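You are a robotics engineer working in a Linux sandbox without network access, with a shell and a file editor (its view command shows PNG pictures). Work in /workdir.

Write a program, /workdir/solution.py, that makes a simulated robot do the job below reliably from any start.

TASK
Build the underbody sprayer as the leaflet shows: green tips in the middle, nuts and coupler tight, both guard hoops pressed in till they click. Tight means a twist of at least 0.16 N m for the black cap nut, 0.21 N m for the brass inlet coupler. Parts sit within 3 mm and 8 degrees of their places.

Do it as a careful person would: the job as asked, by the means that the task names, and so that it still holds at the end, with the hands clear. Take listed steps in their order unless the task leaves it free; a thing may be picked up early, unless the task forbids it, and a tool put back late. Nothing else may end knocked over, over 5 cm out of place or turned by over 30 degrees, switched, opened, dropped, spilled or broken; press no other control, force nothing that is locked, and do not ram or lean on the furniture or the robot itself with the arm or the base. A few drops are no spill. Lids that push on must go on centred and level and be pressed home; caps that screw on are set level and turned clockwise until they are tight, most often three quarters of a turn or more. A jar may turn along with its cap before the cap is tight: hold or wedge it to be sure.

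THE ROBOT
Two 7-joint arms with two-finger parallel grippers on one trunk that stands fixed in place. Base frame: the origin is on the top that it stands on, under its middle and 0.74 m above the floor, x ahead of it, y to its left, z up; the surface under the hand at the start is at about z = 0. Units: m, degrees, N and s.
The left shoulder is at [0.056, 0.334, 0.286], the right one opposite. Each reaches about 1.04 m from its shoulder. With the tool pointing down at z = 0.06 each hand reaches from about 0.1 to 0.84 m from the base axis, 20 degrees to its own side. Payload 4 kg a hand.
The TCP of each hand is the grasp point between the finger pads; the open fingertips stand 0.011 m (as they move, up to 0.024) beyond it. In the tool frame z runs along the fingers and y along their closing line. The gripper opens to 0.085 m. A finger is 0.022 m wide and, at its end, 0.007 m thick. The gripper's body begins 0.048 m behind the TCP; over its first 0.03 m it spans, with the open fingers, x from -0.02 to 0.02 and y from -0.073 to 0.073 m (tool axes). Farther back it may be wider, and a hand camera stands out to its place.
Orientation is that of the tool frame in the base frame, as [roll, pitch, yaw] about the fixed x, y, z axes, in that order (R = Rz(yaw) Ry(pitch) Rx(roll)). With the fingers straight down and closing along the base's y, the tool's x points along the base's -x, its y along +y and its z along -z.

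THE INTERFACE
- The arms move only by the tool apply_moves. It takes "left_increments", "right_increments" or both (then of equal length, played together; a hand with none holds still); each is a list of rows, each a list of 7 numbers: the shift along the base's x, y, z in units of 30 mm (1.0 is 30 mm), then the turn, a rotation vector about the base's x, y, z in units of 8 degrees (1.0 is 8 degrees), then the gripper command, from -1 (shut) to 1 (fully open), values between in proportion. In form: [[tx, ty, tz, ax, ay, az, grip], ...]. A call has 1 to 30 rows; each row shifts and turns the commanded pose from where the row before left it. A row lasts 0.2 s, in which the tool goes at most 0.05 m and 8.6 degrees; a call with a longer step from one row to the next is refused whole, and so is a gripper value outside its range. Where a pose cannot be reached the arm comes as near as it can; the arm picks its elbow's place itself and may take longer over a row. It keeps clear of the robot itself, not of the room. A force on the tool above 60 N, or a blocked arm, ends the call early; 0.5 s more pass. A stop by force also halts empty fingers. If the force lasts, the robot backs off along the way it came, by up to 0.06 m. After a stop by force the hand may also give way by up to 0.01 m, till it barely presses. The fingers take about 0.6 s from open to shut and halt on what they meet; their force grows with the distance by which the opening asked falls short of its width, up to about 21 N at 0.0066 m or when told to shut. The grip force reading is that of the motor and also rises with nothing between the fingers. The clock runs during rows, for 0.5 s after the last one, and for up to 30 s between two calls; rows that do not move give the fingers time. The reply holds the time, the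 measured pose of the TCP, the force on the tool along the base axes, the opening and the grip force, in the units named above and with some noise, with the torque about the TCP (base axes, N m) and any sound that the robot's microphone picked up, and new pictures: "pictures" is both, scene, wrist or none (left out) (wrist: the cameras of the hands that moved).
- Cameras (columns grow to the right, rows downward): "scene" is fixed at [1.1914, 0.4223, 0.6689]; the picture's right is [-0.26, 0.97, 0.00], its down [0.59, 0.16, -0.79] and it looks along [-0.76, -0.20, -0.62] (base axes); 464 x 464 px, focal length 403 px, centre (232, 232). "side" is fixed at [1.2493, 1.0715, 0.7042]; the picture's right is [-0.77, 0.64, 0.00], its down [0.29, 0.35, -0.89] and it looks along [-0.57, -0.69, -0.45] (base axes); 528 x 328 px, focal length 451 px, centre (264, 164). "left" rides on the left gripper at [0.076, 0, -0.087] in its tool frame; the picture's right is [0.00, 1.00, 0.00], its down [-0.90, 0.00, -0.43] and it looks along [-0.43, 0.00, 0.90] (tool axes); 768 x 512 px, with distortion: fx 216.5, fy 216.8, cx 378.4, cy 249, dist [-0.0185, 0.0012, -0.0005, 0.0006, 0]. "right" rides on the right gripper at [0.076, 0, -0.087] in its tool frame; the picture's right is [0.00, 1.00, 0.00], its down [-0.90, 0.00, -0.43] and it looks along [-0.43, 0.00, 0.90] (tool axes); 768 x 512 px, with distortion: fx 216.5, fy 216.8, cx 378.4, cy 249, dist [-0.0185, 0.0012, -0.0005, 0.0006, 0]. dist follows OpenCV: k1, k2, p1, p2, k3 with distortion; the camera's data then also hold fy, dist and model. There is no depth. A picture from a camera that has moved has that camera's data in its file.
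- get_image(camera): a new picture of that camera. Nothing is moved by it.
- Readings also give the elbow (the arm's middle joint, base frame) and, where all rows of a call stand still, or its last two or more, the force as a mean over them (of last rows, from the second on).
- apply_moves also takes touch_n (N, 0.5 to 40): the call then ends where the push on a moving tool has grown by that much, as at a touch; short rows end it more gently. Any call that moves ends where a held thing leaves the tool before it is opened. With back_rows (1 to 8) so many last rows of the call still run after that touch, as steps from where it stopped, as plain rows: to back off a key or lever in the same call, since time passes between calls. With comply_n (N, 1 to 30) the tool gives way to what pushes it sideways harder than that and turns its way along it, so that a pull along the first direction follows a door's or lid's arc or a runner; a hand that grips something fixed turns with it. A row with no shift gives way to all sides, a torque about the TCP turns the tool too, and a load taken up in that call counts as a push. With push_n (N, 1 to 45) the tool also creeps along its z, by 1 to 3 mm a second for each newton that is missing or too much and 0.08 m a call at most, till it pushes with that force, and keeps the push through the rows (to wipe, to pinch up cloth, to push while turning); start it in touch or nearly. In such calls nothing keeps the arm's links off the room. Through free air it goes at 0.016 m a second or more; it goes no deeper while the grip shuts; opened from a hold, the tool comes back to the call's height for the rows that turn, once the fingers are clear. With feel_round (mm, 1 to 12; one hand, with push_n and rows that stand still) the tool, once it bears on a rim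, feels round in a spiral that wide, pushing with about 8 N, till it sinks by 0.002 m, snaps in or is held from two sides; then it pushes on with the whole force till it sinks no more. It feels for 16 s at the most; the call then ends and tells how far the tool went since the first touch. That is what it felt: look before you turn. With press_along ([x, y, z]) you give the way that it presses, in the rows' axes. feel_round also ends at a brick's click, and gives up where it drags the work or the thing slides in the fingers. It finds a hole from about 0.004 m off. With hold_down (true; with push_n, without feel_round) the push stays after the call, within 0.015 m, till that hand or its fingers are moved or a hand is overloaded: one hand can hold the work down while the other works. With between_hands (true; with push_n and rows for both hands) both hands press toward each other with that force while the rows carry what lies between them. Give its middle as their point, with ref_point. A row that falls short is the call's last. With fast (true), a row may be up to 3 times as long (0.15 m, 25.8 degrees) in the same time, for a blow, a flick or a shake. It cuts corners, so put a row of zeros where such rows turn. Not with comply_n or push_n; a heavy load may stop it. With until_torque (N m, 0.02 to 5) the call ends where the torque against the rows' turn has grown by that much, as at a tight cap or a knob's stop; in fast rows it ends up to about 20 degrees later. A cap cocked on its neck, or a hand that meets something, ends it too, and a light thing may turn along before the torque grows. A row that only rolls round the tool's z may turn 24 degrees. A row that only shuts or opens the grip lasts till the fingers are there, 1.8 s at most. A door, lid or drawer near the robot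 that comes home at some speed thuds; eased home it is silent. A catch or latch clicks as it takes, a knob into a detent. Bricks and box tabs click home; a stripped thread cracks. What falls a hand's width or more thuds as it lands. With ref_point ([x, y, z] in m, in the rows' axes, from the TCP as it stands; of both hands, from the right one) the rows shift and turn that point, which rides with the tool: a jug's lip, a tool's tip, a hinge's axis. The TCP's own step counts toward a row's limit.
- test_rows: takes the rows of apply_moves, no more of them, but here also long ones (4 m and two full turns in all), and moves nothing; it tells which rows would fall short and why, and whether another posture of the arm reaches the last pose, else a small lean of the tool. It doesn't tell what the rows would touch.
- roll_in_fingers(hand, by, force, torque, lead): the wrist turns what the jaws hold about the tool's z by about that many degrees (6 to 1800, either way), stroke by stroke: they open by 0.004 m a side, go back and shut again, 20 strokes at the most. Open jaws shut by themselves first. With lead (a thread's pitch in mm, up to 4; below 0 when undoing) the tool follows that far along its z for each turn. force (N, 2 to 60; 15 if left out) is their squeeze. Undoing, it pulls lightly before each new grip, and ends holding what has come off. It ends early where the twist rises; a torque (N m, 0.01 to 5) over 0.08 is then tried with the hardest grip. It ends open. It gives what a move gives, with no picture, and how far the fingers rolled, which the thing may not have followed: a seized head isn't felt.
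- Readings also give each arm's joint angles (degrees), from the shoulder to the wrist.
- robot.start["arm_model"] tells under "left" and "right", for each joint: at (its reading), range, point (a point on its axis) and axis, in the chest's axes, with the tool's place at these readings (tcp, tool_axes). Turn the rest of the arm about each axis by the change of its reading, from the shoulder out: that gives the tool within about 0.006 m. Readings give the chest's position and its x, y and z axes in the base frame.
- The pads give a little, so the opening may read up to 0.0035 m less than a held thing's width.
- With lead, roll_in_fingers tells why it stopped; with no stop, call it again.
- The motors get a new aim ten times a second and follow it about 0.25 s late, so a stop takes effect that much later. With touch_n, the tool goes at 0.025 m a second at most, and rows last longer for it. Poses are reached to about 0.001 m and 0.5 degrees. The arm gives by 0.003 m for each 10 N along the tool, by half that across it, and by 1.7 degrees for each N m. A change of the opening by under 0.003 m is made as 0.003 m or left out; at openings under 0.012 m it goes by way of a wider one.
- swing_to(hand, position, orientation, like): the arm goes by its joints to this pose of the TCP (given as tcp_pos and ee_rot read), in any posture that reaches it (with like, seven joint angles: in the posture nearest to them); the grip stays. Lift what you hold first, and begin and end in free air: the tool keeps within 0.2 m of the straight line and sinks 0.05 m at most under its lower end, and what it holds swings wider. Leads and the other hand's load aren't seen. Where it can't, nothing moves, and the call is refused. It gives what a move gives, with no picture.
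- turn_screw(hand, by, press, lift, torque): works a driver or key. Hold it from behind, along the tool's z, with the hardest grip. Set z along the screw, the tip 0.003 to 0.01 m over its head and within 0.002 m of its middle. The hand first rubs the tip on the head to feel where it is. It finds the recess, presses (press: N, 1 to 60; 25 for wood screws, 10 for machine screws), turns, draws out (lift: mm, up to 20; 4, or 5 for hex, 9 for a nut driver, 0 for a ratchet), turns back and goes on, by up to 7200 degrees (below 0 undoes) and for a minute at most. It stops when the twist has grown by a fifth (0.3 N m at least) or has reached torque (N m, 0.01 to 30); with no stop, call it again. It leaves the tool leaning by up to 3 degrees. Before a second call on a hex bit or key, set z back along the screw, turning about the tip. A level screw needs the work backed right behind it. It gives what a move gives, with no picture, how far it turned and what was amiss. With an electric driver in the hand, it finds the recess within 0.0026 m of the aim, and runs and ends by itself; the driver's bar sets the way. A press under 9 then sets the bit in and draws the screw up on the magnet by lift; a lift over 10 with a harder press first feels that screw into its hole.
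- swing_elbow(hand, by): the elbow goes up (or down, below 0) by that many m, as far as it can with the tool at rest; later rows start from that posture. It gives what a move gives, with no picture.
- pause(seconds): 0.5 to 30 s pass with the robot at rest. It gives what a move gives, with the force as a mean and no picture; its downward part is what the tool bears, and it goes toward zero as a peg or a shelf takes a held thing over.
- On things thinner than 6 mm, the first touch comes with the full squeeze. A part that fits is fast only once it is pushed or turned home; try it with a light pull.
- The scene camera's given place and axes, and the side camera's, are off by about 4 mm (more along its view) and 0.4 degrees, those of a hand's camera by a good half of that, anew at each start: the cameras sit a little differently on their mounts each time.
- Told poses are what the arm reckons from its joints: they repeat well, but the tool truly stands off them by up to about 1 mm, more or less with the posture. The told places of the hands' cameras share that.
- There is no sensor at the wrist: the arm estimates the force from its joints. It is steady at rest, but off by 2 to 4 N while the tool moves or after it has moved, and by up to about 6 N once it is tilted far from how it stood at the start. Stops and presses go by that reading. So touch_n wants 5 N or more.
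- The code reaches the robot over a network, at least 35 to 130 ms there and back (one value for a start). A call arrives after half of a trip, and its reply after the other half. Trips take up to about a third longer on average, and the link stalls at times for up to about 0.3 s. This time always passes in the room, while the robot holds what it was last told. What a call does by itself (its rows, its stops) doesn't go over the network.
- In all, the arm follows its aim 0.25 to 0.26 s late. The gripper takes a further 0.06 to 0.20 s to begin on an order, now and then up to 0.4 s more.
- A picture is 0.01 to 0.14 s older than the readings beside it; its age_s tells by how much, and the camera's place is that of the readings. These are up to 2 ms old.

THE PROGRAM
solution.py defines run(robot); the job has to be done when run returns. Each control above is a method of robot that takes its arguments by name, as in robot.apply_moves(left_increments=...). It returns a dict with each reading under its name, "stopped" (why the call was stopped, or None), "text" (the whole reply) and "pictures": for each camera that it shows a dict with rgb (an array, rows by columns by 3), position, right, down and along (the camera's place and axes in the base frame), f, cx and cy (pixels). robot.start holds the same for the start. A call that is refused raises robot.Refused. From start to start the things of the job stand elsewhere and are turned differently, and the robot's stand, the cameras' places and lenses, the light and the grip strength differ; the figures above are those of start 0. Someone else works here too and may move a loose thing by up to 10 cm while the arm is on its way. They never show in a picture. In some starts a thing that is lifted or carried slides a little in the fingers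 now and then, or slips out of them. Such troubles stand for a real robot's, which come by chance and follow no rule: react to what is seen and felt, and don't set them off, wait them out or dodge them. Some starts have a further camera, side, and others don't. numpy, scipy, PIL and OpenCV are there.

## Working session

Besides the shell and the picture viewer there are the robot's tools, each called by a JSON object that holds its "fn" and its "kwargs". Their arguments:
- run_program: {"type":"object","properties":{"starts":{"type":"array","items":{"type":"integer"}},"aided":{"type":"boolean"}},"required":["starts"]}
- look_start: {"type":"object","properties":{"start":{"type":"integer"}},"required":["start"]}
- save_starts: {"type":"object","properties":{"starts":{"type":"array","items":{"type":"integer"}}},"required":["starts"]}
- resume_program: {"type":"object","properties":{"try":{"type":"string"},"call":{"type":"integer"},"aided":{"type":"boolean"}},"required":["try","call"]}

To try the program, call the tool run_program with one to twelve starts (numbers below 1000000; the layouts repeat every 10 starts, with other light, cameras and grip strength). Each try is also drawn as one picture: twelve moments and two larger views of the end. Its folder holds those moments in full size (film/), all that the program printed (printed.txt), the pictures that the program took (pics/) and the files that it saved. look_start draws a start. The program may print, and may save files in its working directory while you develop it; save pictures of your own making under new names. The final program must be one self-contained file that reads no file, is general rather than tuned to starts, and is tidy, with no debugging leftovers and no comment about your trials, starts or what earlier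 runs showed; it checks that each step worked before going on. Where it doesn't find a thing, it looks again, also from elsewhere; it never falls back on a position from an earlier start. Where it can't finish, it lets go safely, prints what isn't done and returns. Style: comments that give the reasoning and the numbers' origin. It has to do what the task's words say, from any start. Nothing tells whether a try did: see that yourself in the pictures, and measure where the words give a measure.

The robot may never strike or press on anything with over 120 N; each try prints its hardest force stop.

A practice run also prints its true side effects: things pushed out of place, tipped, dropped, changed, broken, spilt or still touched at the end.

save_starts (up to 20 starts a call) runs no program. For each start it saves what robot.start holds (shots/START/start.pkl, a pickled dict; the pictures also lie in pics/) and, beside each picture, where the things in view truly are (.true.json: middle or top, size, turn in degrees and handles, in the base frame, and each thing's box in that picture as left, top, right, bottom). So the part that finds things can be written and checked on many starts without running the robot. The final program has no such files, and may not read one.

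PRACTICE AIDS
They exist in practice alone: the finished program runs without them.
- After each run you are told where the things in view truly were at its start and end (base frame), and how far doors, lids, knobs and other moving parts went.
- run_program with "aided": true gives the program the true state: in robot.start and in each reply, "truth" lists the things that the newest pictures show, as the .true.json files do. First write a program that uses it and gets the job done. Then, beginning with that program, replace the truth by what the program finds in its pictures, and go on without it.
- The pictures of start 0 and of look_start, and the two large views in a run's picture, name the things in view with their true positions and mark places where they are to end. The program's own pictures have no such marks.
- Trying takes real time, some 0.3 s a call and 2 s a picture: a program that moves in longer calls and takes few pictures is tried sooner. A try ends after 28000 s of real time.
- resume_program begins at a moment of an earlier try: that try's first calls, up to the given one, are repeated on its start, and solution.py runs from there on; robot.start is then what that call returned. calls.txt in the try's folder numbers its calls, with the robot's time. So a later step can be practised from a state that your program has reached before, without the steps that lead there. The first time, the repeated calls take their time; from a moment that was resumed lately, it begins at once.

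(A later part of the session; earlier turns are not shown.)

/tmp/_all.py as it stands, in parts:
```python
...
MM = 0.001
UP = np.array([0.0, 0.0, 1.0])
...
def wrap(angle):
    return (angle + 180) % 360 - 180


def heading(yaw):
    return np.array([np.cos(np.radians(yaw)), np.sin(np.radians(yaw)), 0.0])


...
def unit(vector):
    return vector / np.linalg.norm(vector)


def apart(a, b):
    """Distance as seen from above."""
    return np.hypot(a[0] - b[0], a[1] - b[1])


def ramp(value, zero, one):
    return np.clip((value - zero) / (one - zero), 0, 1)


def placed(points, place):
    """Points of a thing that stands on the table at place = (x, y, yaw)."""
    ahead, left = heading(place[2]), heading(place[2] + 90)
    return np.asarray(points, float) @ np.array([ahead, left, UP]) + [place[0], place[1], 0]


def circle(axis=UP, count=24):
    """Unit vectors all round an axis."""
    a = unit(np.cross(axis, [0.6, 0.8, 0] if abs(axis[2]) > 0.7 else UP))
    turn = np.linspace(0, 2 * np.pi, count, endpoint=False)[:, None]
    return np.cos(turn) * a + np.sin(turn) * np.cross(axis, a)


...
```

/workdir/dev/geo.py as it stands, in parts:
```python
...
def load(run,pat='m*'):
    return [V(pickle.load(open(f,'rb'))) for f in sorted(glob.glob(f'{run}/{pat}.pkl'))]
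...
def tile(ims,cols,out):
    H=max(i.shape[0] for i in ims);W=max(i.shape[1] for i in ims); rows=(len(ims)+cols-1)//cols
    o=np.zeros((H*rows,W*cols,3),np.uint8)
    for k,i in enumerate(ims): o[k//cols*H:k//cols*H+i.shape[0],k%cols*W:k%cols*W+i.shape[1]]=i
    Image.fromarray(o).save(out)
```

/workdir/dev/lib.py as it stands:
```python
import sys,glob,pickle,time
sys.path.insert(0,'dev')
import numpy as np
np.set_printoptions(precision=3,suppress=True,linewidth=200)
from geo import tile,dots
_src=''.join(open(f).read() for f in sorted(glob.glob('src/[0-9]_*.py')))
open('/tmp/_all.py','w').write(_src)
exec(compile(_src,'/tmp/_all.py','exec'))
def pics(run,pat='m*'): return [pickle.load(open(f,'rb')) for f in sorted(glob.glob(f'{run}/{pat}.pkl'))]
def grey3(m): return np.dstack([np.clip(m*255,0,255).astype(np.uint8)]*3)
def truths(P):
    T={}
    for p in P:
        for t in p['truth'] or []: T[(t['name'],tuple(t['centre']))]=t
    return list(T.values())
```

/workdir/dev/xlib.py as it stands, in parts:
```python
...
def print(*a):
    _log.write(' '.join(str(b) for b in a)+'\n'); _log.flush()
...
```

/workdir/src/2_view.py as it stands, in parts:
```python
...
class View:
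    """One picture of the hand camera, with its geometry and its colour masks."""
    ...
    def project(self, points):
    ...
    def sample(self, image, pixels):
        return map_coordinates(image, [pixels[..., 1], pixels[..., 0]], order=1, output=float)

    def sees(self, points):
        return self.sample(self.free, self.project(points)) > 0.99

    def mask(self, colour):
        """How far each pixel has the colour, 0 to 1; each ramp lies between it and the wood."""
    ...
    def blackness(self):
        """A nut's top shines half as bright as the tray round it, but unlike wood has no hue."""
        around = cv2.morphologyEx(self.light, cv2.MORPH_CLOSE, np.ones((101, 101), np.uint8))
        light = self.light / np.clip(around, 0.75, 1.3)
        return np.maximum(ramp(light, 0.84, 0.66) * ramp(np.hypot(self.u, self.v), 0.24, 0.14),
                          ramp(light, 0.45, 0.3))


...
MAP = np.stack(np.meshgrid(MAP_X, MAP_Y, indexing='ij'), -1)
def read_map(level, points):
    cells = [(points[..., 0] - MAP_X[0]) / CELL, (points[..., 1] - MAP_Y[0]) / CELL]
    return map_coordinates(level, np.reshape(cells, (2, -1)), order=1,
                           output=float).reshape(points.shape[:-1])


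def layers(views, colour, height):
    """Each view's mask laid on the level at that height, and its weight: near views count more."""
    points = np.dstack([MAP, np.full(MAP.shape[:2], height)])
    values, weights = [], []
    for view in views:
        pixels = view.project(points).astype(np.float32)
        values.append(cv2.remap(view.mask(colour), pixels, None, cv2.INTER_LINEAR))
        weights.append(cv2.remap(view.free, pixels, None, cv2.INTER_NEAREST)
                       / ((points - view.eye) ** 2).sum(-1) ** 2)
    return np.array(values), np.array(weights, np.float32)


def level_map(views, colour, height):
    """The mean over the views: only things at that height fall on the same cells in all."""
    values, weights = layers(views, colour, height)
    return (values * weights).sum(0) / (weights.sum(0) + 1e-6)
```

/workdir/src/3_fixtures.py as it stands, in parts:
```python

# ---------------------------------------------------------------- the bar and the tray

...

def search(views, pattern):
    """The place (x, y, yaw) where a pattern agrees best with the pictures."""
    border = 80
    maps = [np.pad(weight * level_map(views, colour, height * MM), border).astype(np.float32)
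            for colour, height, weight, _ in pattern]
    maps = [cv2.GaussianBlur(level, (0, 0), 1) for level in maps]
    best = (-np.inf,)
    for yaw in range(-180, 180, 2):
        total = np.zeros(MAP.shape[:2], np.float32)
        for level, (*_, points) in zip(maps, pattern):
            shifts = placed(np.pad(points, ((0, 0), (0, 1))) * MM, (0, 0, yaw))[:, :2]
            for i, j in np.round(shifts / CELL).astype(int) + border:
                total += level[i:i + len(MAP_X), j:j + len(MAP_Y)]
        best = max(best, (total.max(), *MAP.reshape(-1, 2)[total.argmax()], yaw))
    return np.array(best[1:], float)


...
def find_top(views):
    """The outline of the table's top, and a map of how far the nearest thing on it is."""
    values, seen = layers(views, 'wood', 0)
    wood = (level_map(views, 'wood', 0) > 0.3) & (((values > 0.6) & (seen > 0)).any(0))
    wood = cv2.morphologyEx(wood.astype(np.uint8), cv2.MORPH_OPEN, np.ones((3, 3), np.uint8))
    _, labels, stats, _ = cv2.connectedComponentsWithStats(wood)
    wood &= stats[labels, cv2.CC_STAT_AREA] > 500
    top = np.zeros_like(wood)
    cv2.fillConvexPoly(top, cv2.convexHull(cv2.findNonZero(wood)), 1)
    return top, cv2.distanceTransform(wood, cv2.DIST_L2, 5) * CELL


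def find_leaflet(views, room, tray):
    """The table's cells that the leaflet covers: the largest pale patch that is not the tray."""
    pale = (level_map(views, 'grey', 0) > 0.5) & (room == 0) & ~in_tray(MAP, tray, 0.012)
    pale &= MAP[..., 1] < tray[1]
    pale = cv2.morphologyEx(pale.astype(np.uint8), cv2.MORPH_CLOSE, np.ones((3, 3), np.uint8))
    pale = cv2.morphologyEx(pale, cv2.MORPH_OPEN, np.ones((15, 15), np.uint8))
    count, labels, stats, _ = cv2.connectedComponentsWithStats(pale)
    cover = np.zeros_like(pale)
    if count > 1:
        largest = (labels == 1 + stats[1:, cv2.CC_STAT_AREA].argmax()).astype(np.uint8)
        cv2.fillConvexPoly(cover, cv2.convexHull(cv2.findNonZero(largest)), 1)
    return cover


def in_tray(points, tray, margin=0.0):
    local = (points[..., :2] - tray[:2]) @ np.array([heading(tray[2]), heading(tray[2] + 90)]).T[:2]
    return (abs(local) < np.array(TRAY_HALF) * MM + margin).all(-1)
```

View /workdir/v/a.png

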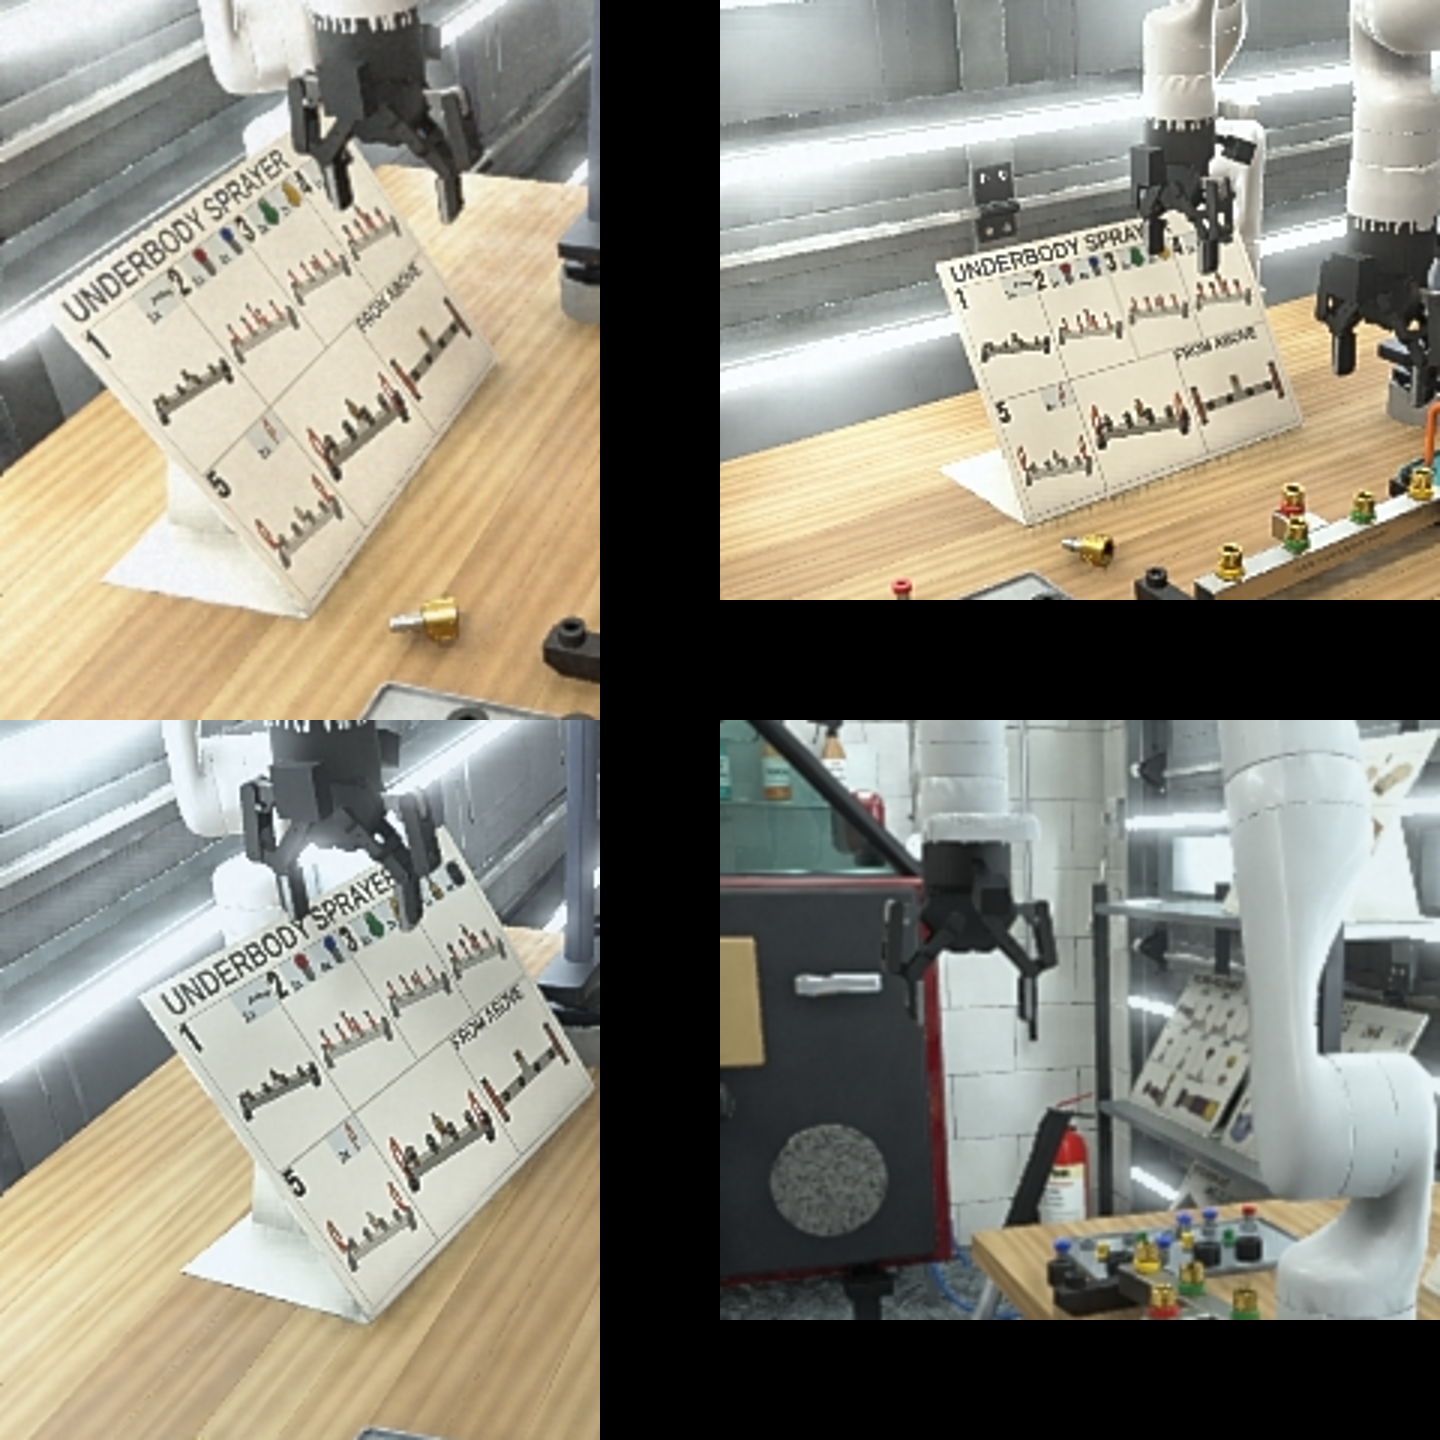

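```bash
cd /workdir; python3 - <<'E'
import pickle,numpy as np
np.set_printoptions(precision=3,suppress=True)
def ray(p,u,v): return np.array(p['position']),np.array(p['along'])+np.array(p['right'])*(u-p['cx'])/p['f']+np.array(p['down'])*(v-p['cy'])/p['f']
d=pickle.load(open('shots/0/start.pkl','rb'))['pictures']
for a,b in (((308,615),(308,524)),((496,365),(583,425)),((50,311),(216,262)),((103,581),(220,469))):
    o1,d1=ray(d['scene'],a[0]/3,a[1]/3+60); o2,d2=ray(d['side'],b[0]/3+100,b[1]/3)
    t=np.linalg.lstsq(np.c_[d1,-d2],o2-o1,rcond=None)[0]; print(o1+d1*t[0],o2+d2*t[1])
d=pickle.load(open('shots/5/start.pkl','rb'))['pictures']
for a,z in (((373,600),0),((597,368),0),((140,275),.27),((443,106),.27)):
    o1,d1=ray(d['scene'],a[0]/3,a[1]/3+60); print(o1+d1*(z-o1[2])/d1[2])
E
```

```text
[ 0.567 -0.07  -0.002] [ 0.565 -0.07  -0.   ]
[ 0.146 -0.078 -0.011] [ 0.142 -0.078 -0.004]
[ 0.579 -0.204  0.263] [ 0.576 -0.204  0.268]
[ 0.569 -0.263 -0.007] [ 0.566 -0.263 -0.005]
[ 0.502 -0.028  0.   ]
[0.079 0.031 0.   ]
[ 0.495 -0.171  0.27 ]
[ 0.076 -0.116  0.27 ]
```

```bash
cd /workdir; python3 - <<'E'
s=open('src/3_fixtures.py').read()
a=s.index('def find_leaflet'); b=s.index('def in_tray')
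s=s[:a]+s[b:]
s=s.replace("""

def search(views, pattern):""","""# The leaflet's frame is at the middle of its front edge; it leans back by half of its height.
LEAFLET_HALF, LEAFLET_TOP = 213, 270
LEAFLET_PATTERN = [
    ('grey', 0, 1, [(x, 9) for x in range(-200, 201, 50)]),
    ('grey', 100, 0.5, [(x, 50) for x in range(-200, 201, 50)]),
    ('wood', 0, 1, [(x, -9) for x in range(-200, 201, 50)] + [(-224, 6), (224, 6)] * 2),
]


def search(views, pattern):""")
s=s.replace("# ---------------------------------------------------------------- the bar and the tray","# ---------------------------------------------------------------- bar, tray, leaflet and table")
s=s.replace("""    \"\"\"The outline of the table's top, and a map of how far the nearest thing on it is.\"\"\"
    values, seen = layers(views, 'wood', 0)
    wood = (level_map(views, 'wood', 0) > 0.3) & (((values > 0.6) & (seen > 0)).any(0))
    wood = cv2.morphologyEx(wood.astype(np.uint8), cv2.MORPH_OPEN, np.ones((3, 3), np.uint8))
""","""    \"\"\"A map of the table's top, and one of how far the bare wood reaches round each cell.\"\"\"
    wood = (level_map(views, 'wood', 0) > 0.4).astype(np.uint8)
    wood = cv2.morphologyEx(wood, cv2.MORPH_OPEN, np.ones((3, 3), np.uint8))
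""")
open('src/3_fixtures.py','w').write(s)
s=open('src/2_view.py').read()
a=s.index('def layers')
s=s[:a]+'''def level_map(views, colour, height):
    """The views' masks laid on one level: only things at that height coincide in all of them."""
    points = np.dstack([MAP, np.full(MAP.shape[:2], height)])
    total, weights = 0, 1e-6
    for view in views:
        pixels = view.project(points).astype(np.float32)
        weight = (cv2.remap(view.free, pixels, None, cv2.INTER_NEAREST)
                  / ((points - view.eye) ** 2).sum(-1) ** 2)   # near views count more
        total = total + weight * cv2.remap(view.mask(colour), pixels, None, cv2.INTER_LINEAR)
        weights = weights + weight
    return (total / weights).astype(np.float32)
'''
open('src/2_view.py','w').write(s)
E
cat > src/4_parts.py <<'E'


# ---------------------------------------------------------------- the loose parts

class Kind:
    """A sort of part. Its shape is a list of cone pieces: end, end, radius, radius, is it steel.

    The part's own z runs from its base to its top as it sits on the bar, and `middle` is the
    height of the middle of its coloured pieces. `rests` are the tilts at which it can lie still.
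    """

    def __init__(self, family, colour, pieces, middle, rests):
        self.family, self.colour, self.rests, self.middle = family, colour, rests, middle * MM
        self.name = f'{colour} {family}'
        self.ends = np.array([[a, b] for a, b, *_ in pieces]) * MM
        self.radii = np.array([piece[2:4] for piece in pieces]) * MM
        self.steel = [piece[4] for piece in pieces]
        self.rims = np.array([np.vstack([end + radius * circle(unit(ends[1] - ends[0]))
                                         for end, radius in zip(ends, radii)])
                              for ends, radii in zip(self.ends, self.radii)])
        self.size = np.linalg.norm(self.rims - self.middle * UP, axis=-1).max()


def turned(*steps):
    return [(s0 * UP, s1 * UP, r0, r1, steel) for s0, s1, r0, r1, steel in steps]


def hoop_pieces():
    """A rod of 10 mm, bent twice; the legs stand 90 mm apart along the hoop's y."""
    bend = [(0, 27 + 18 * np.cos(a), 75 + 18 * np.sin(a)) for a in np.radians([0, 30, 60, 90])]
    half = np.array([(0, 45, 0)] + bend)
    path = np.vstack([half, half[::-1] * [1, -1, 1]])
    return [(a, b, 5, 5, False) for a, b in zip(path, path[1:])]


STRAINER = turned((0, 24, 6.75, 6.75, True), (24, 31, 9.3, 9.3, False))
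TIP = turned((0, 6, 3.25, 3.25, False), (6, 8.5, 9.3, 9.3, False),
             (8.5, 20, 6.25, 6.25, False), (20, 22, 6.25, 4.5, False))
RED, BLUE = (Kind('strainer', colour, STRAINER, 27.5, (0, 83, 180)) for colour in ('red', 'blue'))
GREEN, YELLOW = (Kind('tip', colour, TIP, 11, (0, 45, 105, 180)) for colour in ('green', 'yellow'))
NUT = Kind('nut', 'black', turned((0, 25, 16, 16, False)), 12.5, (0, 90))
COUPLER = Kind('coupler', 'brass', turned((0, 25, 16, 16, False), (25, 38, 7, 7, True),
                                          (38, 52, 5.5, 5.5, True)), 12.5, (0, 90))
HOOP = Kind('hoop', 'orange', hoop_pieces(), 70, (0, 90))


@dataclass(eq=False)
class Part:
    """A part in the room; its top leans by `tilt` toward `yaw`."""
    kind: Kind
    middle: np.ndarray
    yaw: float = 0.0
    tilt: float = 0.0
    score: float = 0.0

    @property
    def frame(self):
        ahead = heading(self.yaw)
        cos, sin = np.cos(np.radians(self.tilt)), np.sin(np.radians(self.tilt))
        return np.array([cos * ahead - sin * UP, np.cross(UP, ahead), sin * ahead + cos * UP])

    def carry(self, points):
        return (points - self.kind.middle * UP) @ self.frame + self.middle

    def at(self, height):
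        return self.carry(height * UP)

    def resting(self, floor):
        lowest = self.carry(self.kind.rims)[..., 2].min()
        return replace(self, middle=self.middle + (floor - lowest) * UP)

    def rods(self):
        ends = self.carry(self.kind.ends).reshape(-1, 6)
        return np.c_[ends, self.kind.radii.max(1)]


class Patch:
    """What a view shows round a point, laid on the level through that point."""
    FINE = 4   # outlines are drawn this much finer than the cells, to place them between pixels

    def __init__(self, view, kind, centre, top):
        self.eye, self.centre = view.eye, centre
        self.cell = max(0.0008, kind.size / 55)
        self.count = int((1.25 * kind.size + 0.012) / self.cell) * 2 + 1
        steps = (np.arange(self.count) - self.count // 2) * self.cell
        points = centre + np.stack([*np.meshgrid(steps, steps), np.zeros((self.count,) * 2)], -1)
        pixels = view.project(points)
        self.known = view.sample(view.free, pixels)
        if kind is NUT:   # the floor beyond the table's edge is as dark as a nut
            behind = self.eye + (points - self.eye) * self.eye[2] / (self.eye[2] - centre[2])
            self.known *= read_map(top, behind) > 0.99
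        colour = view.sample(view.mask(kind.colour), pixels)

        # Steel has no colour of its own; it only differs from what it lies on.
        looks = np.stack([view.sample(layer, pixels) for layer in (view.u, view.v, view.light)], -1)
        ground = np.median(looks[self.known >= np.median(self.known)], 0)
        steel = ramp(np.linalg.norm((looks - ground) * [1.5, 1.5, 1], axis=-1), 0.12, 0.3)
        steel *= ramp(np.hypot(looks[..., 0], looks[..., 1]), 0.4, 0.25) * (1 - colour)
        self.seen = np.dstack([colour, steel])

    def draw(self, part):
        rays = part.carry(part.kind.rims) - self.eye
        flat = self.eye + rays * (self.centre[2] - self.eye[2]) / np.minimum(rays[..., 2:], -MM)
        cells = (flat - self.centre)[..., :2] / self.cell + self.count / 2
        corners = np.clip((cells * self.FINE - 0.5) * 16, -1e6, 1e6).round().astype(np.int32)
        canvas = np.zeros((self.count * self.FINE,) * 2 + (2,), np.uint8)
        for i in np.argsort(-np.linalg.norm(rays.mean(1), axis=1)):
            paint = (0, 255) if part.kind.steel[i] else (255, 0)
            cv2.fillConvexPoly(canvas, cv2.convexHull(corners[i]), paint, shift=4)
        return cv2.resize(canvas, (self.count,) * 2, interpolation=cv2.INTER_AREA) / 255

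    def misfit(self, part):
        return ((self.draw(part) - self.seen) * self.known[..., None] * [1, 0.6]).ravel()

    def overlap(self, part):
        """The areas of 'both' and 'either' for drawn and seen colour, up to 4 mm round the part."""
        drawn, seen = self.draw(part)[..., 0], self.seen[..., 0]
        near = self.known * cv2.dilate(drawn, np.ones((2 * round(0.004 / self.cell) + 1,) * 2))
        return (np.minimum(drawn, seen) * near).sum(), (np.maximum(drawn, seen) * near).sum()


def agreement(part, patches):
    both, either = np.sum([patch.overlap(part) for patch in patches], 0)
    return both / (either + 10)


def fit_part(part, patches, floor):
    """Moves a part till its outline fits best; returns the remaining misfit and the part.

    A lying part may be propped on a ring or a rim, so its tilt and height are free as well.
    """
    def shifted(by):
        x, y, yaw, tilt, lift = np.pad(by, (0, 5 - len(by)))
        moved = replace(part, middle=part.middle + [x * MM, y * MM, 0],
                        yaw=part.yaw + yaw * turn, tilt=part.tilt + tilt * turn)
        return moved.resting(floor + lift * MM)

    def misfit(by):
        return np.concatenate([patch.misfit(shifted(by)) for patch in patches] + [stiff * by])

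    turn = np.degrees(MM / part.kind.size)   # a step moves the outline by about a millimetre
    free = 5 if 10 < part.tilt < 170 else 3 if part.kind is HOOP else 2
    stiff = np.array([0, 0, 0, 0.7, 1.5])[:free]
    by, errors = np.zeros(free), misfit(np.zeros(free))
    for probe in 2, 2, 1, 1, 0.5, 0.5, 0.3:
        slopes = np.array([misfit(by + probe * way) - misfit(by - probe * way)
                           for way in np.eye(free)]) / (2 * probe)
        step = -np.linalg.solve(slopes @ slopes.T + 0.1 * np.eye(free), slopes @ errors)
        # Where outlines barely overlap the step comes out short, so longer ones are tried too.
        tries = [(by + length * step, misfit(by + length * step)) for length in (0.5, 1, 2, 4)]
        by, errors = min(tries + [(by, errors)], key=lambda pair: pair[1] @ pair[1])
    found = shifted(by)
    found.score = agreement(found, patches)
    if found.tilt < 0:
        found.yaw, found.tilt = found.yaw + 180, -found.tilt
    return errors @ errors, found


def best_views(views, point, count):
    """The nearest views that have the point well in the picture."""
    around = point + 0.015 * circle(count=6)
    clear = [view for view in views if view.sees(around).all()]
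    return sorted(clear, key=lambda view: np.linalg.norm(view.eye - point))[:count]


def identify(kind, point, views, top, floor):
    """Tries all the ways in which a part could rest so as to show its colour at `point`."""
    patches = [Patch(view, kind, point, top) for view in views]
    ray = point - views[0].eye
    fits = []
    for tilt in kind.rests:
        guesses = []
        for yaw in range(0, 360, 30) if 0 < tilt < 180 or kind is HOOP else [0]:
            guess = Part(kind, point, yaw, tilt).resting(floor)
            guess.middle = point + ray * (guess.middle[2] - point[2]) / ray[2]
            guesses.append((sum((patch.misfit(guess) ** 2).sum() for patch in patches), guess))
        for _, guess in sorted(guesses, key=lambda pair: pair[0])[:2]:
            misfit, part = fit_part(guess, patches, floor)
            fits.append((misfit * (1.04 if tilt else 1), part))   # lying has more ways to fit
    return min(fits, key=lambda pair: pair[0])[1]


def sightings(kind, views, top):
    """Points where the views agree on a blob of the kind's colour, the clearest first."""
    blur = {'nut': 2.5, 'coupler': 2.5, 'hoop': 1}.get(kind.family, 1.2)
    found = []
    for height in {'strainer': (0.03, 0.01), 'hoop': (0.098, 0.008)}.get(kind.family, (0.016,)):
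        level = cv2.GaussianBlur(level_map(views, kind.colour, height), (0, 0), blur)
        level *= cv2.dilate(top, np.ones((3, 3)))
        peaks = (level == cv2.dilate(level, np.ones((7, 7)))) & (level > 0.35)
        found += [(value, np.r_[xy, height]) for value, xy in zip(level[peaks], MAP[peaks])]
    return [point for _, point in sorted(found, key=lambda pair: -pair[0])]


def gap(points, rods):
    """For each point its distance to the nearest rod (rows of end, end and radius)."""
    starts, spans = rods[:, :3], rods[:, 3:6] - rods[:, :3]
    lengths = np.linalg.norm(spans, axis=1)
    ways = spans / lengths[:, None]
    along = points @ ways.T - (starts * ways).sum(1)
    square = (points ** 2).sum(1)[:, None] - 2 * points @ starts.T + (starts ** 2).sum(1)
    beside = np.sqrt(np.maximum(square - along ** 2, 0)) - rods[:, 6]
    beyond = np.maximum(-along, along - lengths)
    return np.where((beside > 0) & (beyond > 0), np.hypot(beside, beyond),
                    np.maximum(beside, beyond)).min(1)
E
cat > /tmp/t.py <<'E'
exec(open('dev/lib.py').read())
F=pickle.load(open('/tmp/fix.pk','rb'))
for s in map(int,sys.argv[1:]):
    P=pics(f'runs/006_start{s}'); bar,m,tray=F[s]; V=[View(p,m) for p in P[:6]]
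    T=truths(P); top,room=find_top(V); print('==',s,'leaflet',search(V,LEAFLET_PATTERN))
    rods=np.array([[*placed([x*MM,-.066,.02],bar),*placed([x*MM,.066,.02],bar),.018] for x in (-178,178)]+[[*placed([-.17,-.012,.03],bar),*placed([.17,-.012,.03],bar),.025]])
    t0=time.time(); found=[]
    for kind in (COUPLER,NUT,RED,BLUE,GREEN,YELLOW):
        n=0
        for pt in sightings(kind,V,top):
            if gap(pt[None],np.vstack([rods]+[p.rods() for p in found]))[0]<.003: continue
            vs=best_views(V,pt,3)
            if len(vs)<2: continue
            p=identify(kind,pt,vs,top,.004*in_tray(pt,tray)); n+=1
            c=p.at({'strainer':.0155,'tip':.011,'nut':.0125,'coupler':.026}[kind.family])
            tt=[t for t in T if kind.family in t['name'] and kind.colour in t['name']]; t=min(tt,key=lambda t:apart(t['centre'],c))
            e=(c-t['centre'])*1000
            ok=p.score>.6
            if not ok or np.linalg.norm(e[:2])>2 or abs(p.tilt-t['tilt'])>2 or p.tilt: print('  ',kind.name,pt,'score %.2f'%p.score,'yaw %.0f tilt %.0f'%(wrap(p.yaw),p.tilt),'true',t['yaw'],t['tilt'],'err',e.round(1),len(vs))
            if ok: found.append(p)
            if n>8: break
    print(len(found),'%.1f s'%(time.time()-t0),[round(float(p.score),2) for p in found])
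E
python3 /tmp/t.py 20 21 23
```

```text
== 20 leaflet [   0.361   -0.067 -178.   ]
   brass coupler [0.721 0.275 0.016] score 0.31 yaw 0 tilt 0 true -64.0 90 err [157.2 244.2  14. ] 3
   brass coupler [0.721 0.17  0.016] score 0.23 yaw 0 tilt 0 true -64.0 90 err [158.5 133.1  14. ] 3
   brass coupler [0.382 0.158 0.016] score 0.48 yaw 117 tilt 94 true -64.0 90 err [-185.9  133.5    5. ] 3
   black nut [0.922 0.38  0.016] score 0.00 yaw 0 tilt 0 true 39.0 0 err [219.3  50.8  -0.5] 2
   black nut [ 0.925 -0.103  0.016] score 0.14 yaw 0 tilt 0 true -90.0 0 err [ 271.6 -223.6   -4.5] 3
   black nut [0.922 0.335 0.016] score 0.00 yaw 0 tilt 0 true 39.0 0 err [220.   -1.2  -0.5] 2
   black nut [ 0.925 -0.046  0.016] score 0.08 yaw 0 tilt 0 true -90.0 0 err [ 271.8 -165.3   -4.5] 2
   black nut [ 0.925 -0.193  0.016] score 0.10 yaw 0 tilt 0 true -90.0 0 err [ 271.8 -315.9   -4.5] 2
   yellow tip [0.385 0.158 0.016] score 0.46 yaw 45 tilt 55 true -90.0 0 err [-336.1  -11.5   -1.1] 3
15 9.2 s [0.83, 0.86, 0.84, 0.89, 0.86, 0.85, 0.87, 0.89, 0.83, 0.82, 0.89, 0.8, 0.79, 0.82, 0.82]
== 21 leaflet [   0.313   -0.013 -176.   ]
   brass coupler [0.742 0.338 0.016] score 0.42 yaw 0 tilt 0 true 113.0 90 err [174.1 285.2  10. ] 3
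   brass coupler [0.721 0.17  0.016] score 0.37 yaw -180 tilt 86 true 113.0 90 err [134.5 110.1  -4.5] 3
   brass coupler [0.4   0.128 0.016] score 0.45 yaw 63 tilt 96 true 113.0 90 err [-163.8   77.3    7.5] 3
   black nut [0.661 0.17  0.016] score 0.80 yaw 0 tilt 0 true -90.0 0 err [-2.4  1.  -0.5] 3
   black nut [0.661 0.122 0.016] score 0.81 yaw 0 tilt 0 true -90.0 0 err [-2.5  1.9 -0.5] 3
   black nut [ 0.925 -0.1    0.016] score 0.20 yaw 0 tilt 0 true -90.0 0 err [ 271.  -220.7   -4.5] 3
   black nut [0.922 0.383 0.016] score 0.00 yaw 0 tilt 0 true 163.0 0 err [280.2 107.5  -4.5] 2
   black nut [0.922 0.365 0.016] score 0.00 yaw 0 tilt 0 true 163.0 0 err [284.   82.3  -4.5] 2
   black nut [0.922 0.287 0.016] score 0.00 yaw 0 tilt 0 true 163.0 0 err [284.    3.1  -4.5] 2
   black nut [ 0.925 -0.154  0.016] score 0.04 yaw 0 tilt 0 true -90.0 0 err [ 271.5 -276.4   -4.5] 3
   green tip [0.733 0.242 0.016] score 0.87 yaw -61 tilt 106 true -154.0 105 err [-0.3  0.3  1.1] 3
   yellow tip [0.4   0.128 0.016] score 0.39 yaw -69 tilt 35 true -90.0 0 err [-320.8  -43.3    1. ] 3
17 10.6 s [0.82, 0.8, 0.81, 0.88, 0.84, 0.84, 0.87, 0.89, 0.81, 0.82, 0.89, 0.87, 0.84, 0.87, 0.81, 0.75, 0.81]
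== 23 leaflet [  0.322  -0.064 174.   ]
   brass coupler [ 0.679 -0.016  0.016] score 0.88 yaw 72 tilt 89 true -97.0 88 err [ 1.1 -2.7  0.4] 2
   brass coupler [ 0.802 -0.223  0.016] score 0.31 yaw -140 tilt 95 true -97.0 88 err [ 106.5 -236.1   -1.4] 2
   brass coupler [0.715 0.278 0.016] score 0.40 yaw 180 tilt 88 true -97.0 88 err [ 14.4 277.3  -3.3] 3
   brass coupler [0.724 0.161 0.016] score 0.36 yaw -178 tilt 88 true -97.0 88 err [ 23.  156.   -5.9] 3
   brass coupler [ 0.751 -0.043  0.016] score 0.19 yaw 122 tilt 67 true -97.0 88 err [ 61.3 -38.4   0.6] 3
   brass coupler [ 0.871 -0.28   0.016] score 0.24 yaw 133 tilt 69 true -97.0 88 err [ 175.  -275.3    2.9] 2
   brass coupler [ 0.865 -0.259  0.016] score 0.22 yaw 133 tilt 69 true -97.0 88 err [ 171.3 -258.5    3.4] 2
   brass coupler [ 0.778 -0.022  0.016] score 0.17 yaw 124 tilt 66 true -97.0 88 err [ 88.2 -18.9   0.3] 3
   brass coupler [ 0.835 -0.046  0.016] score 0.16 yaw 142 tilt 66 true -97.0 88 err [140.9 -44.5   1.2] 3
   black nut [0.661 0.158 0.016] score 0.79 yaw 0 tilt 0 true -88.0 0 err [-4.2 -1.6 -0.5] 3
   black nut [0.664 0.107 0.016] score 0.81 yaw 170 tilt 85 true -88.0 0 err [-9.5  0.4  6.7] 3
   black nut [0.661 0.209 0.016] score 0.80 yaw 0 tilt 0 true -88.0 0 err [-3.  -2.  -0.5] 3
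   black nut [ 0.925 -0.106  0.016] score 0.46 yaw 90 tilt 90 true -88.0 0 err [ 260.3 -215.8   -0.9] 2
   black nut [0.922 0.095 0.016] score 0.00 yaw 0 tilt 0 true -88.0 0 err [267.1 -12.9  -4.5] 2
   black nut [0.922 0.125 0.016] score 0.00 yaw 0 tilt 0 true -88.0 0 err [267.1  17.7  -4.5] 2
   black nut [ 0.925 -0.142  0.016] score 0.45 yaw -90 tilt 89 true -88.0 0 err [ 260.6 -257.1   -1.2] 3
   black nut [0.922 0.065 0.016] score 0.00 yaw 0 tilt 0 true -88.0 0 err [267.1 -43.3  -4.5] 2
   red strainer [0.778 0.32  0.03 ] score 0.86 yaw 0 tilt 0 true 24.0 0 err [ 0.2 -2.4 -0.5] 3
   red strainer [0.781 0.335 0.01 ] score 0.86 yaw 0 tilt 0 true 24.0 0 err [ 0.2 -2.5 -0.5] 3
   blue strainer [0.781 0.158 0.03 ] score 0.84 yaw 0 tilt 0 true -88.0 0 err [-0.4 -2.1 -0.5] 3
   blue strainer [0.757 0.266 0.03 ] score 0.80 yaw 0 tilt 0 true 4.0 0 err [ 0.9 -1.8 -0.5] 3
   blue strainer [0.775 0.215 0.03 ] score 0.85 yaw 0 tilt 0 true -88.0 0 err [-0.3 -2.2 -0.5] 3
   yellow tip [0.715 0.278 0.016] score 0.86 yaw -92 tilt 67 true -168.0 66 err [ 0.3 -1.6  0.4] 3
   yellow tip [0.406 0.062 0.016] score 0.37 yaw -65 tilt 68 true -88.0 0 err [-316.9 -100.4    0.7] 3
   yellow tip [ 0.805 -0.223  0.016] score 0.16 yaw -150 tilt 111 true -88.0 0 err [  83.1 -393.3   -7.9] 2
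   yellow tip [ 0.775 -0.202  0.016] score 0.20 yaw 178 tilt 103 true -88.0 0 err [  52.4 -372.7   -8. ] 2
   yellow tip [ 0.748 -0.202  0.016] score 0.19 yaw 8 tilt 100 true -88.0 0 err [  24.5 -373.5   -8.4] 2
   yellow tip [ 0.709 -0.202  0.016] score 0.17 yaw 172 tilt 100 true -88.0 0 err [ -15.6 -374.9   -9.1] 2
   yellow tip [ 0.754 -0.04   0.016] score 0.11 yaw -84 tilt 44 true -88.0 0 err [  30.9 -205.4   -7.6] 3
   yellow tip [ 0.871 -0.277  0.016] score 0.12 yaw -115 tilt 47 true -88.0 0 err [ 150.5 -447.1   -6. ] 2
15 14.6 s [0.88, 0.79, 0.81, 0.8, 0.79, 0.86, 0.86, 0.84, 0.84, 0.8, 0.85, 0.82, 0.8, 0.86, 0.84]
```

```bash
cd /workdir; cat > /tmp/t.py <<'E'
exec(open('dev/lib.py').read())
F=pickle.load(open('/tmp/fix.pk','rb'))
ims=[]
for s,k in ((23,4),(23,5),(21,5),(26,4)):
    P=pics(f'runs/006_start{s}'); v=View(P[k],F[s][1])
    X=np.arange(.71,.61,-.0005);Y=np.arange(.37,.07,-.0005)
    G=np.stack(np.meshgrid(X,Y,indexing='ij'),-1); px=v.project(np.dstack([G,np.full(G.shape[:2],.016)])).astype(np.float32)
    around = cv2.morphologyEx(v.light, cv2.MORPH_CLOSE, np.ones((101, 101), np.uint8)); L=v.light/np.clip(around,.75,1.3)
    for im in (v.picture['rgb'],grey3(v.mask('black')),cv2.applyColorMap((np.clip(np.floor(L*10)*25,0,255)).astype(np.uint8),cv2.COLORMAP_JET)[...,::-1].copy()): ims.append(cv2.remap(im,px,None,cv2.INTER_LINEAR))
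tile(ims,3,'v/a.png')
E
python3 /tmp/t.py
```

```text
(no output)
```

View /workdir/v/a.png

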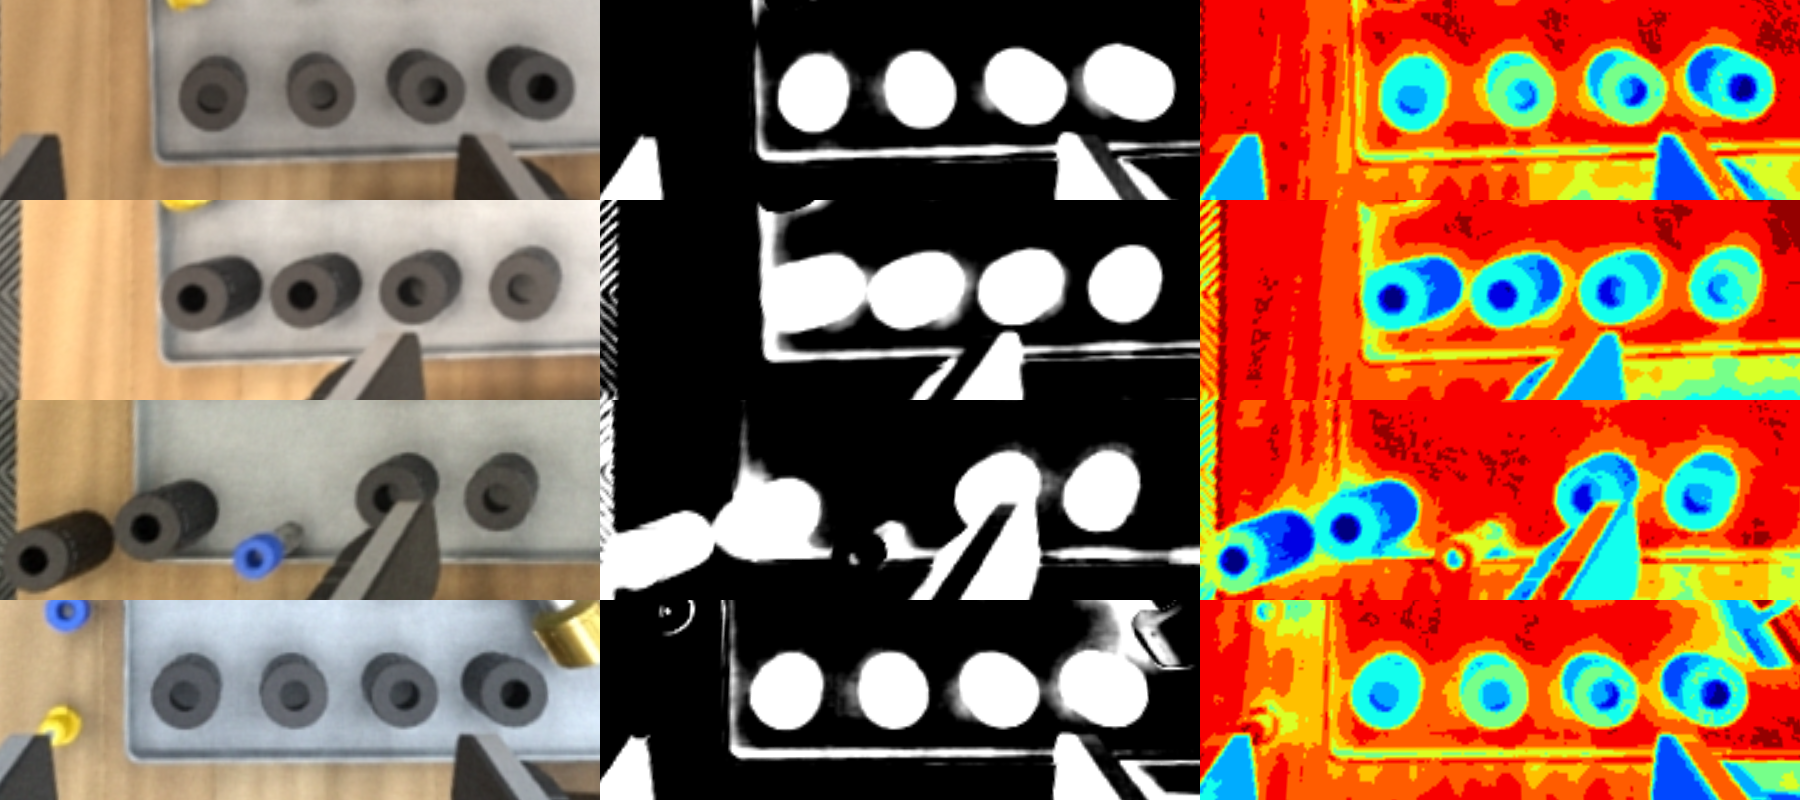

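```bash
cd /workdir; sed -i 's/ramp(light, 0.84, 0.66)/ramp(light, 0.75, 0.6)/' src/2_view.py; cat runs/007_start0/log.txt 2>/dev/null | cut -c1-230 | sed 's/ J \[.*\] STOP/ STOP/' | head -34; echo; grep -h -A1 "^rows" runs/005_start0/log.txt runs/005_start0/printed.txt 2>/dev/null | sed 's/ J \[.*\] STOP/ STOP/' | cut -c1-250 | tail -16
```

```text
roll 0.2 t 174.4 p [0.5227, 0.2186, 0.0933] r [-179.8, 0.2, -110.7] F [-0.9, 1.1, 0.9] M [-0.18, -0.1, 0.0] w 0.0475 gf 0.0 STOP the twist at the wrist rose to the torque asked for
     > fingers rolled: 684.0
     > strokes: 6
     > stopped: the twist at the wrist rose to the torque asked for
roll 0.2 t 186.4 p [0.5228, 0.2182, 0.0935] r [179.9, 0.3, -110.7] F [0.2, 0.8, 1.9] M [-0.14, 0.09, 0.03] w 0.0475 gf 0.0 STOP the twist at the wrist rose to the torque asked for
     > fingers rolled: 0.0
     > strokes: 2
     > stopped: the twist at the wrist rose to the torque asked for
roll 0.3 t 198.4 p [0.523, 0.2186, 0.0935] r [179.8, 0.4, -111.0] F [-1.0, 1.3, 1.9] M [-0.18, -0.24, 0.07] w 0.0475 gf 0.0 STOP the twist at the wrist rose to the torque asked for
     > fingers rolled: 0.0
     > strokes: 2
     > stopped: the twist at the wrist rose to the torque asked for
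roll 0.5 t 228.0 p [0.5228, 0.2182, 0.0944] r [-180.0, 0.3, -58.6] F [-0.3, 0.0, 0.1] M [-0.01, -0.08, -0.07] w 0.0473 gf 0.0 STOP the twist at the wrist rose to the torque asked for
     > fingers rolled: 116.0
     > strokes: 4
     > stopped: the twist at the wrist rose to the torque asked for
shut t 229.5 p [0.5228, 0.2182, 0.0944] r [-180.0, 0.3, -58.6] F [-0.4, 0.0, 0.2] M [-0.02, -0.09, -0.07] w 0.0319 gf 20.8 STOP None
     > left joints allow a turn about the tool's z of: [180.0, -270.0]
twist t 230.7 p [0.5228, 0.2182, 0.0944] r [-180.0, 0.3, -60.1] F [0.6, -0.1, 0.7] M [-0.06, 0.12, 0.3] w 0.0319 gf 21.0 STOP None
     > left joints allow a turn about the tool's z of: [180.0, -270.0]
twist t 231.9 p [0.5228, 0.2182, 0.0944] r [-179.9, 0.3, -62.2] F [1.1, 0.5, 1.0] M [-0.02, 0.14, 0.38] w 0.0319 gf 20.1 STOP None
     > left joints allow a turn about the tool's z of: [180.0, -280.0]
twist t 233.0 p [0.5228, 0.2181, 0.0944] r [-179.9, 0.2, -64.1] F [-0.6, 1.2, 1.6] M [-0.22, -0.11, 0.36] w 0.0319 gf 20.8 STOP None
     > left joints allow a turn about the tool's z of: [180.0, -280.0]
twist t 234.2 p [0.5228, 0.2182, 0.0944] r [-179.9, 0.2, -66.1] F [0.7, 1.4, 0.6] M [-0.2, 0.24, 0.33] w 0.0319 gf 21.1 STOP None
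     > left joints allow a turn about the tool's z of: [170.0, -280.0]
twist t 235.4 p [0.5228, 0.2184, 0.0944] r [-179.8, 0.2, -68.2] F [-0.4, 1.8, 0.4] M [-0.25, 0.02, 0.23] w 0.0319 gf 20.7 STOP None
     > left joints allow a turn about the tool's z of: [170.0, -280.0]
twist t 236.6 p [0.5228, 0.2182, 0.0945] r [-179.9, 0.1, -70.3] F [-0.5, 1.0, 1.3] M [-0.12, -0.03, 0.14] w 0.0317 gf 20.7 STOP None
     > left joints allow a turn about the tool's z of: [170.0, -280.0]
twist t 237.7 p [0.5229, 0.2183, 0.0945] r [-179.9, 0.1, -72.1] F [0.0, 1.8, 0.9] M [-0.22, -0.02, 0.25] w 0.0317 gf 20.7 STOP None
     > left joints allow a turn about the tool's z of: [170.0, -290.0]
twist t 238.9 p [0.5229, 0.2182, 0.0945] r [-179.9, 0.1, -74.4] F [-0.7, 1.1, 1.2] M [-0.13, -0.17, 0.21] w 0.0312 gf 20.9 STOP None
     > left joints allow a turn about the tool's z of: [170.0, -290.0]

rows t 77.4 p [0.5224, 0.2193, 0.1026] r [-179.9, -0.1, -89.9] F [-1.4, 1.8, 4.0] M [-0.19, 0.01, 0.1] w 0.0319 gf 20.4 STOP None
     > left joints allow a turn about the tool's z of: [150.0, -300.0]
--
rows t 85.6 p [0.5226, 0.2186, 0.1016] r [-180.0, 0.3, -90.1] F [-0.4, 0.3, 3.9] M [-0.08, 0.23, -0.01] w 0.0319 gf 20.1 STOP None
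     > left joints allow a turn about the tool's z of: [150.0, -310.0]
--
rows t 94.8 p [0.5225, 0.2183, 0.0997] r [179.9, -0.2, -77.4] F [-0.3, -0.1, 1.9] M [0.09, -0.05, 0.04] w 0.0319 gf 20.8 STOP stopped in row 6 (left hand): the torque grew by the amount asked; the commanded pose is now the measured one
     > left joints allow a turn about the tool's z of: [160.0, -300.0]
--
rows t 102.7 p [0.5225, 0.2181, 0.0996] r [179.8, -0.2, -89.8] F [-1.1, 1.3, 5.2] M [-0.08, -0.06, 0.01] w 0.0312 gf 20.7 STOP None
     > left joints allow a turn about the tool's z of: [150.0, -310.0]
--
rows t 111.6 p [0.5222, 0.2183, 0.0979] r [-179.8, 0.3, -89.9] F [-0.9, 0.5, 4.9] M [-0.14, -0.04, 0.06] w 0.0312 gf 21.2 STOP None
     > left joints allow a turn about the tool's z of: [150.0, -310.0]
```

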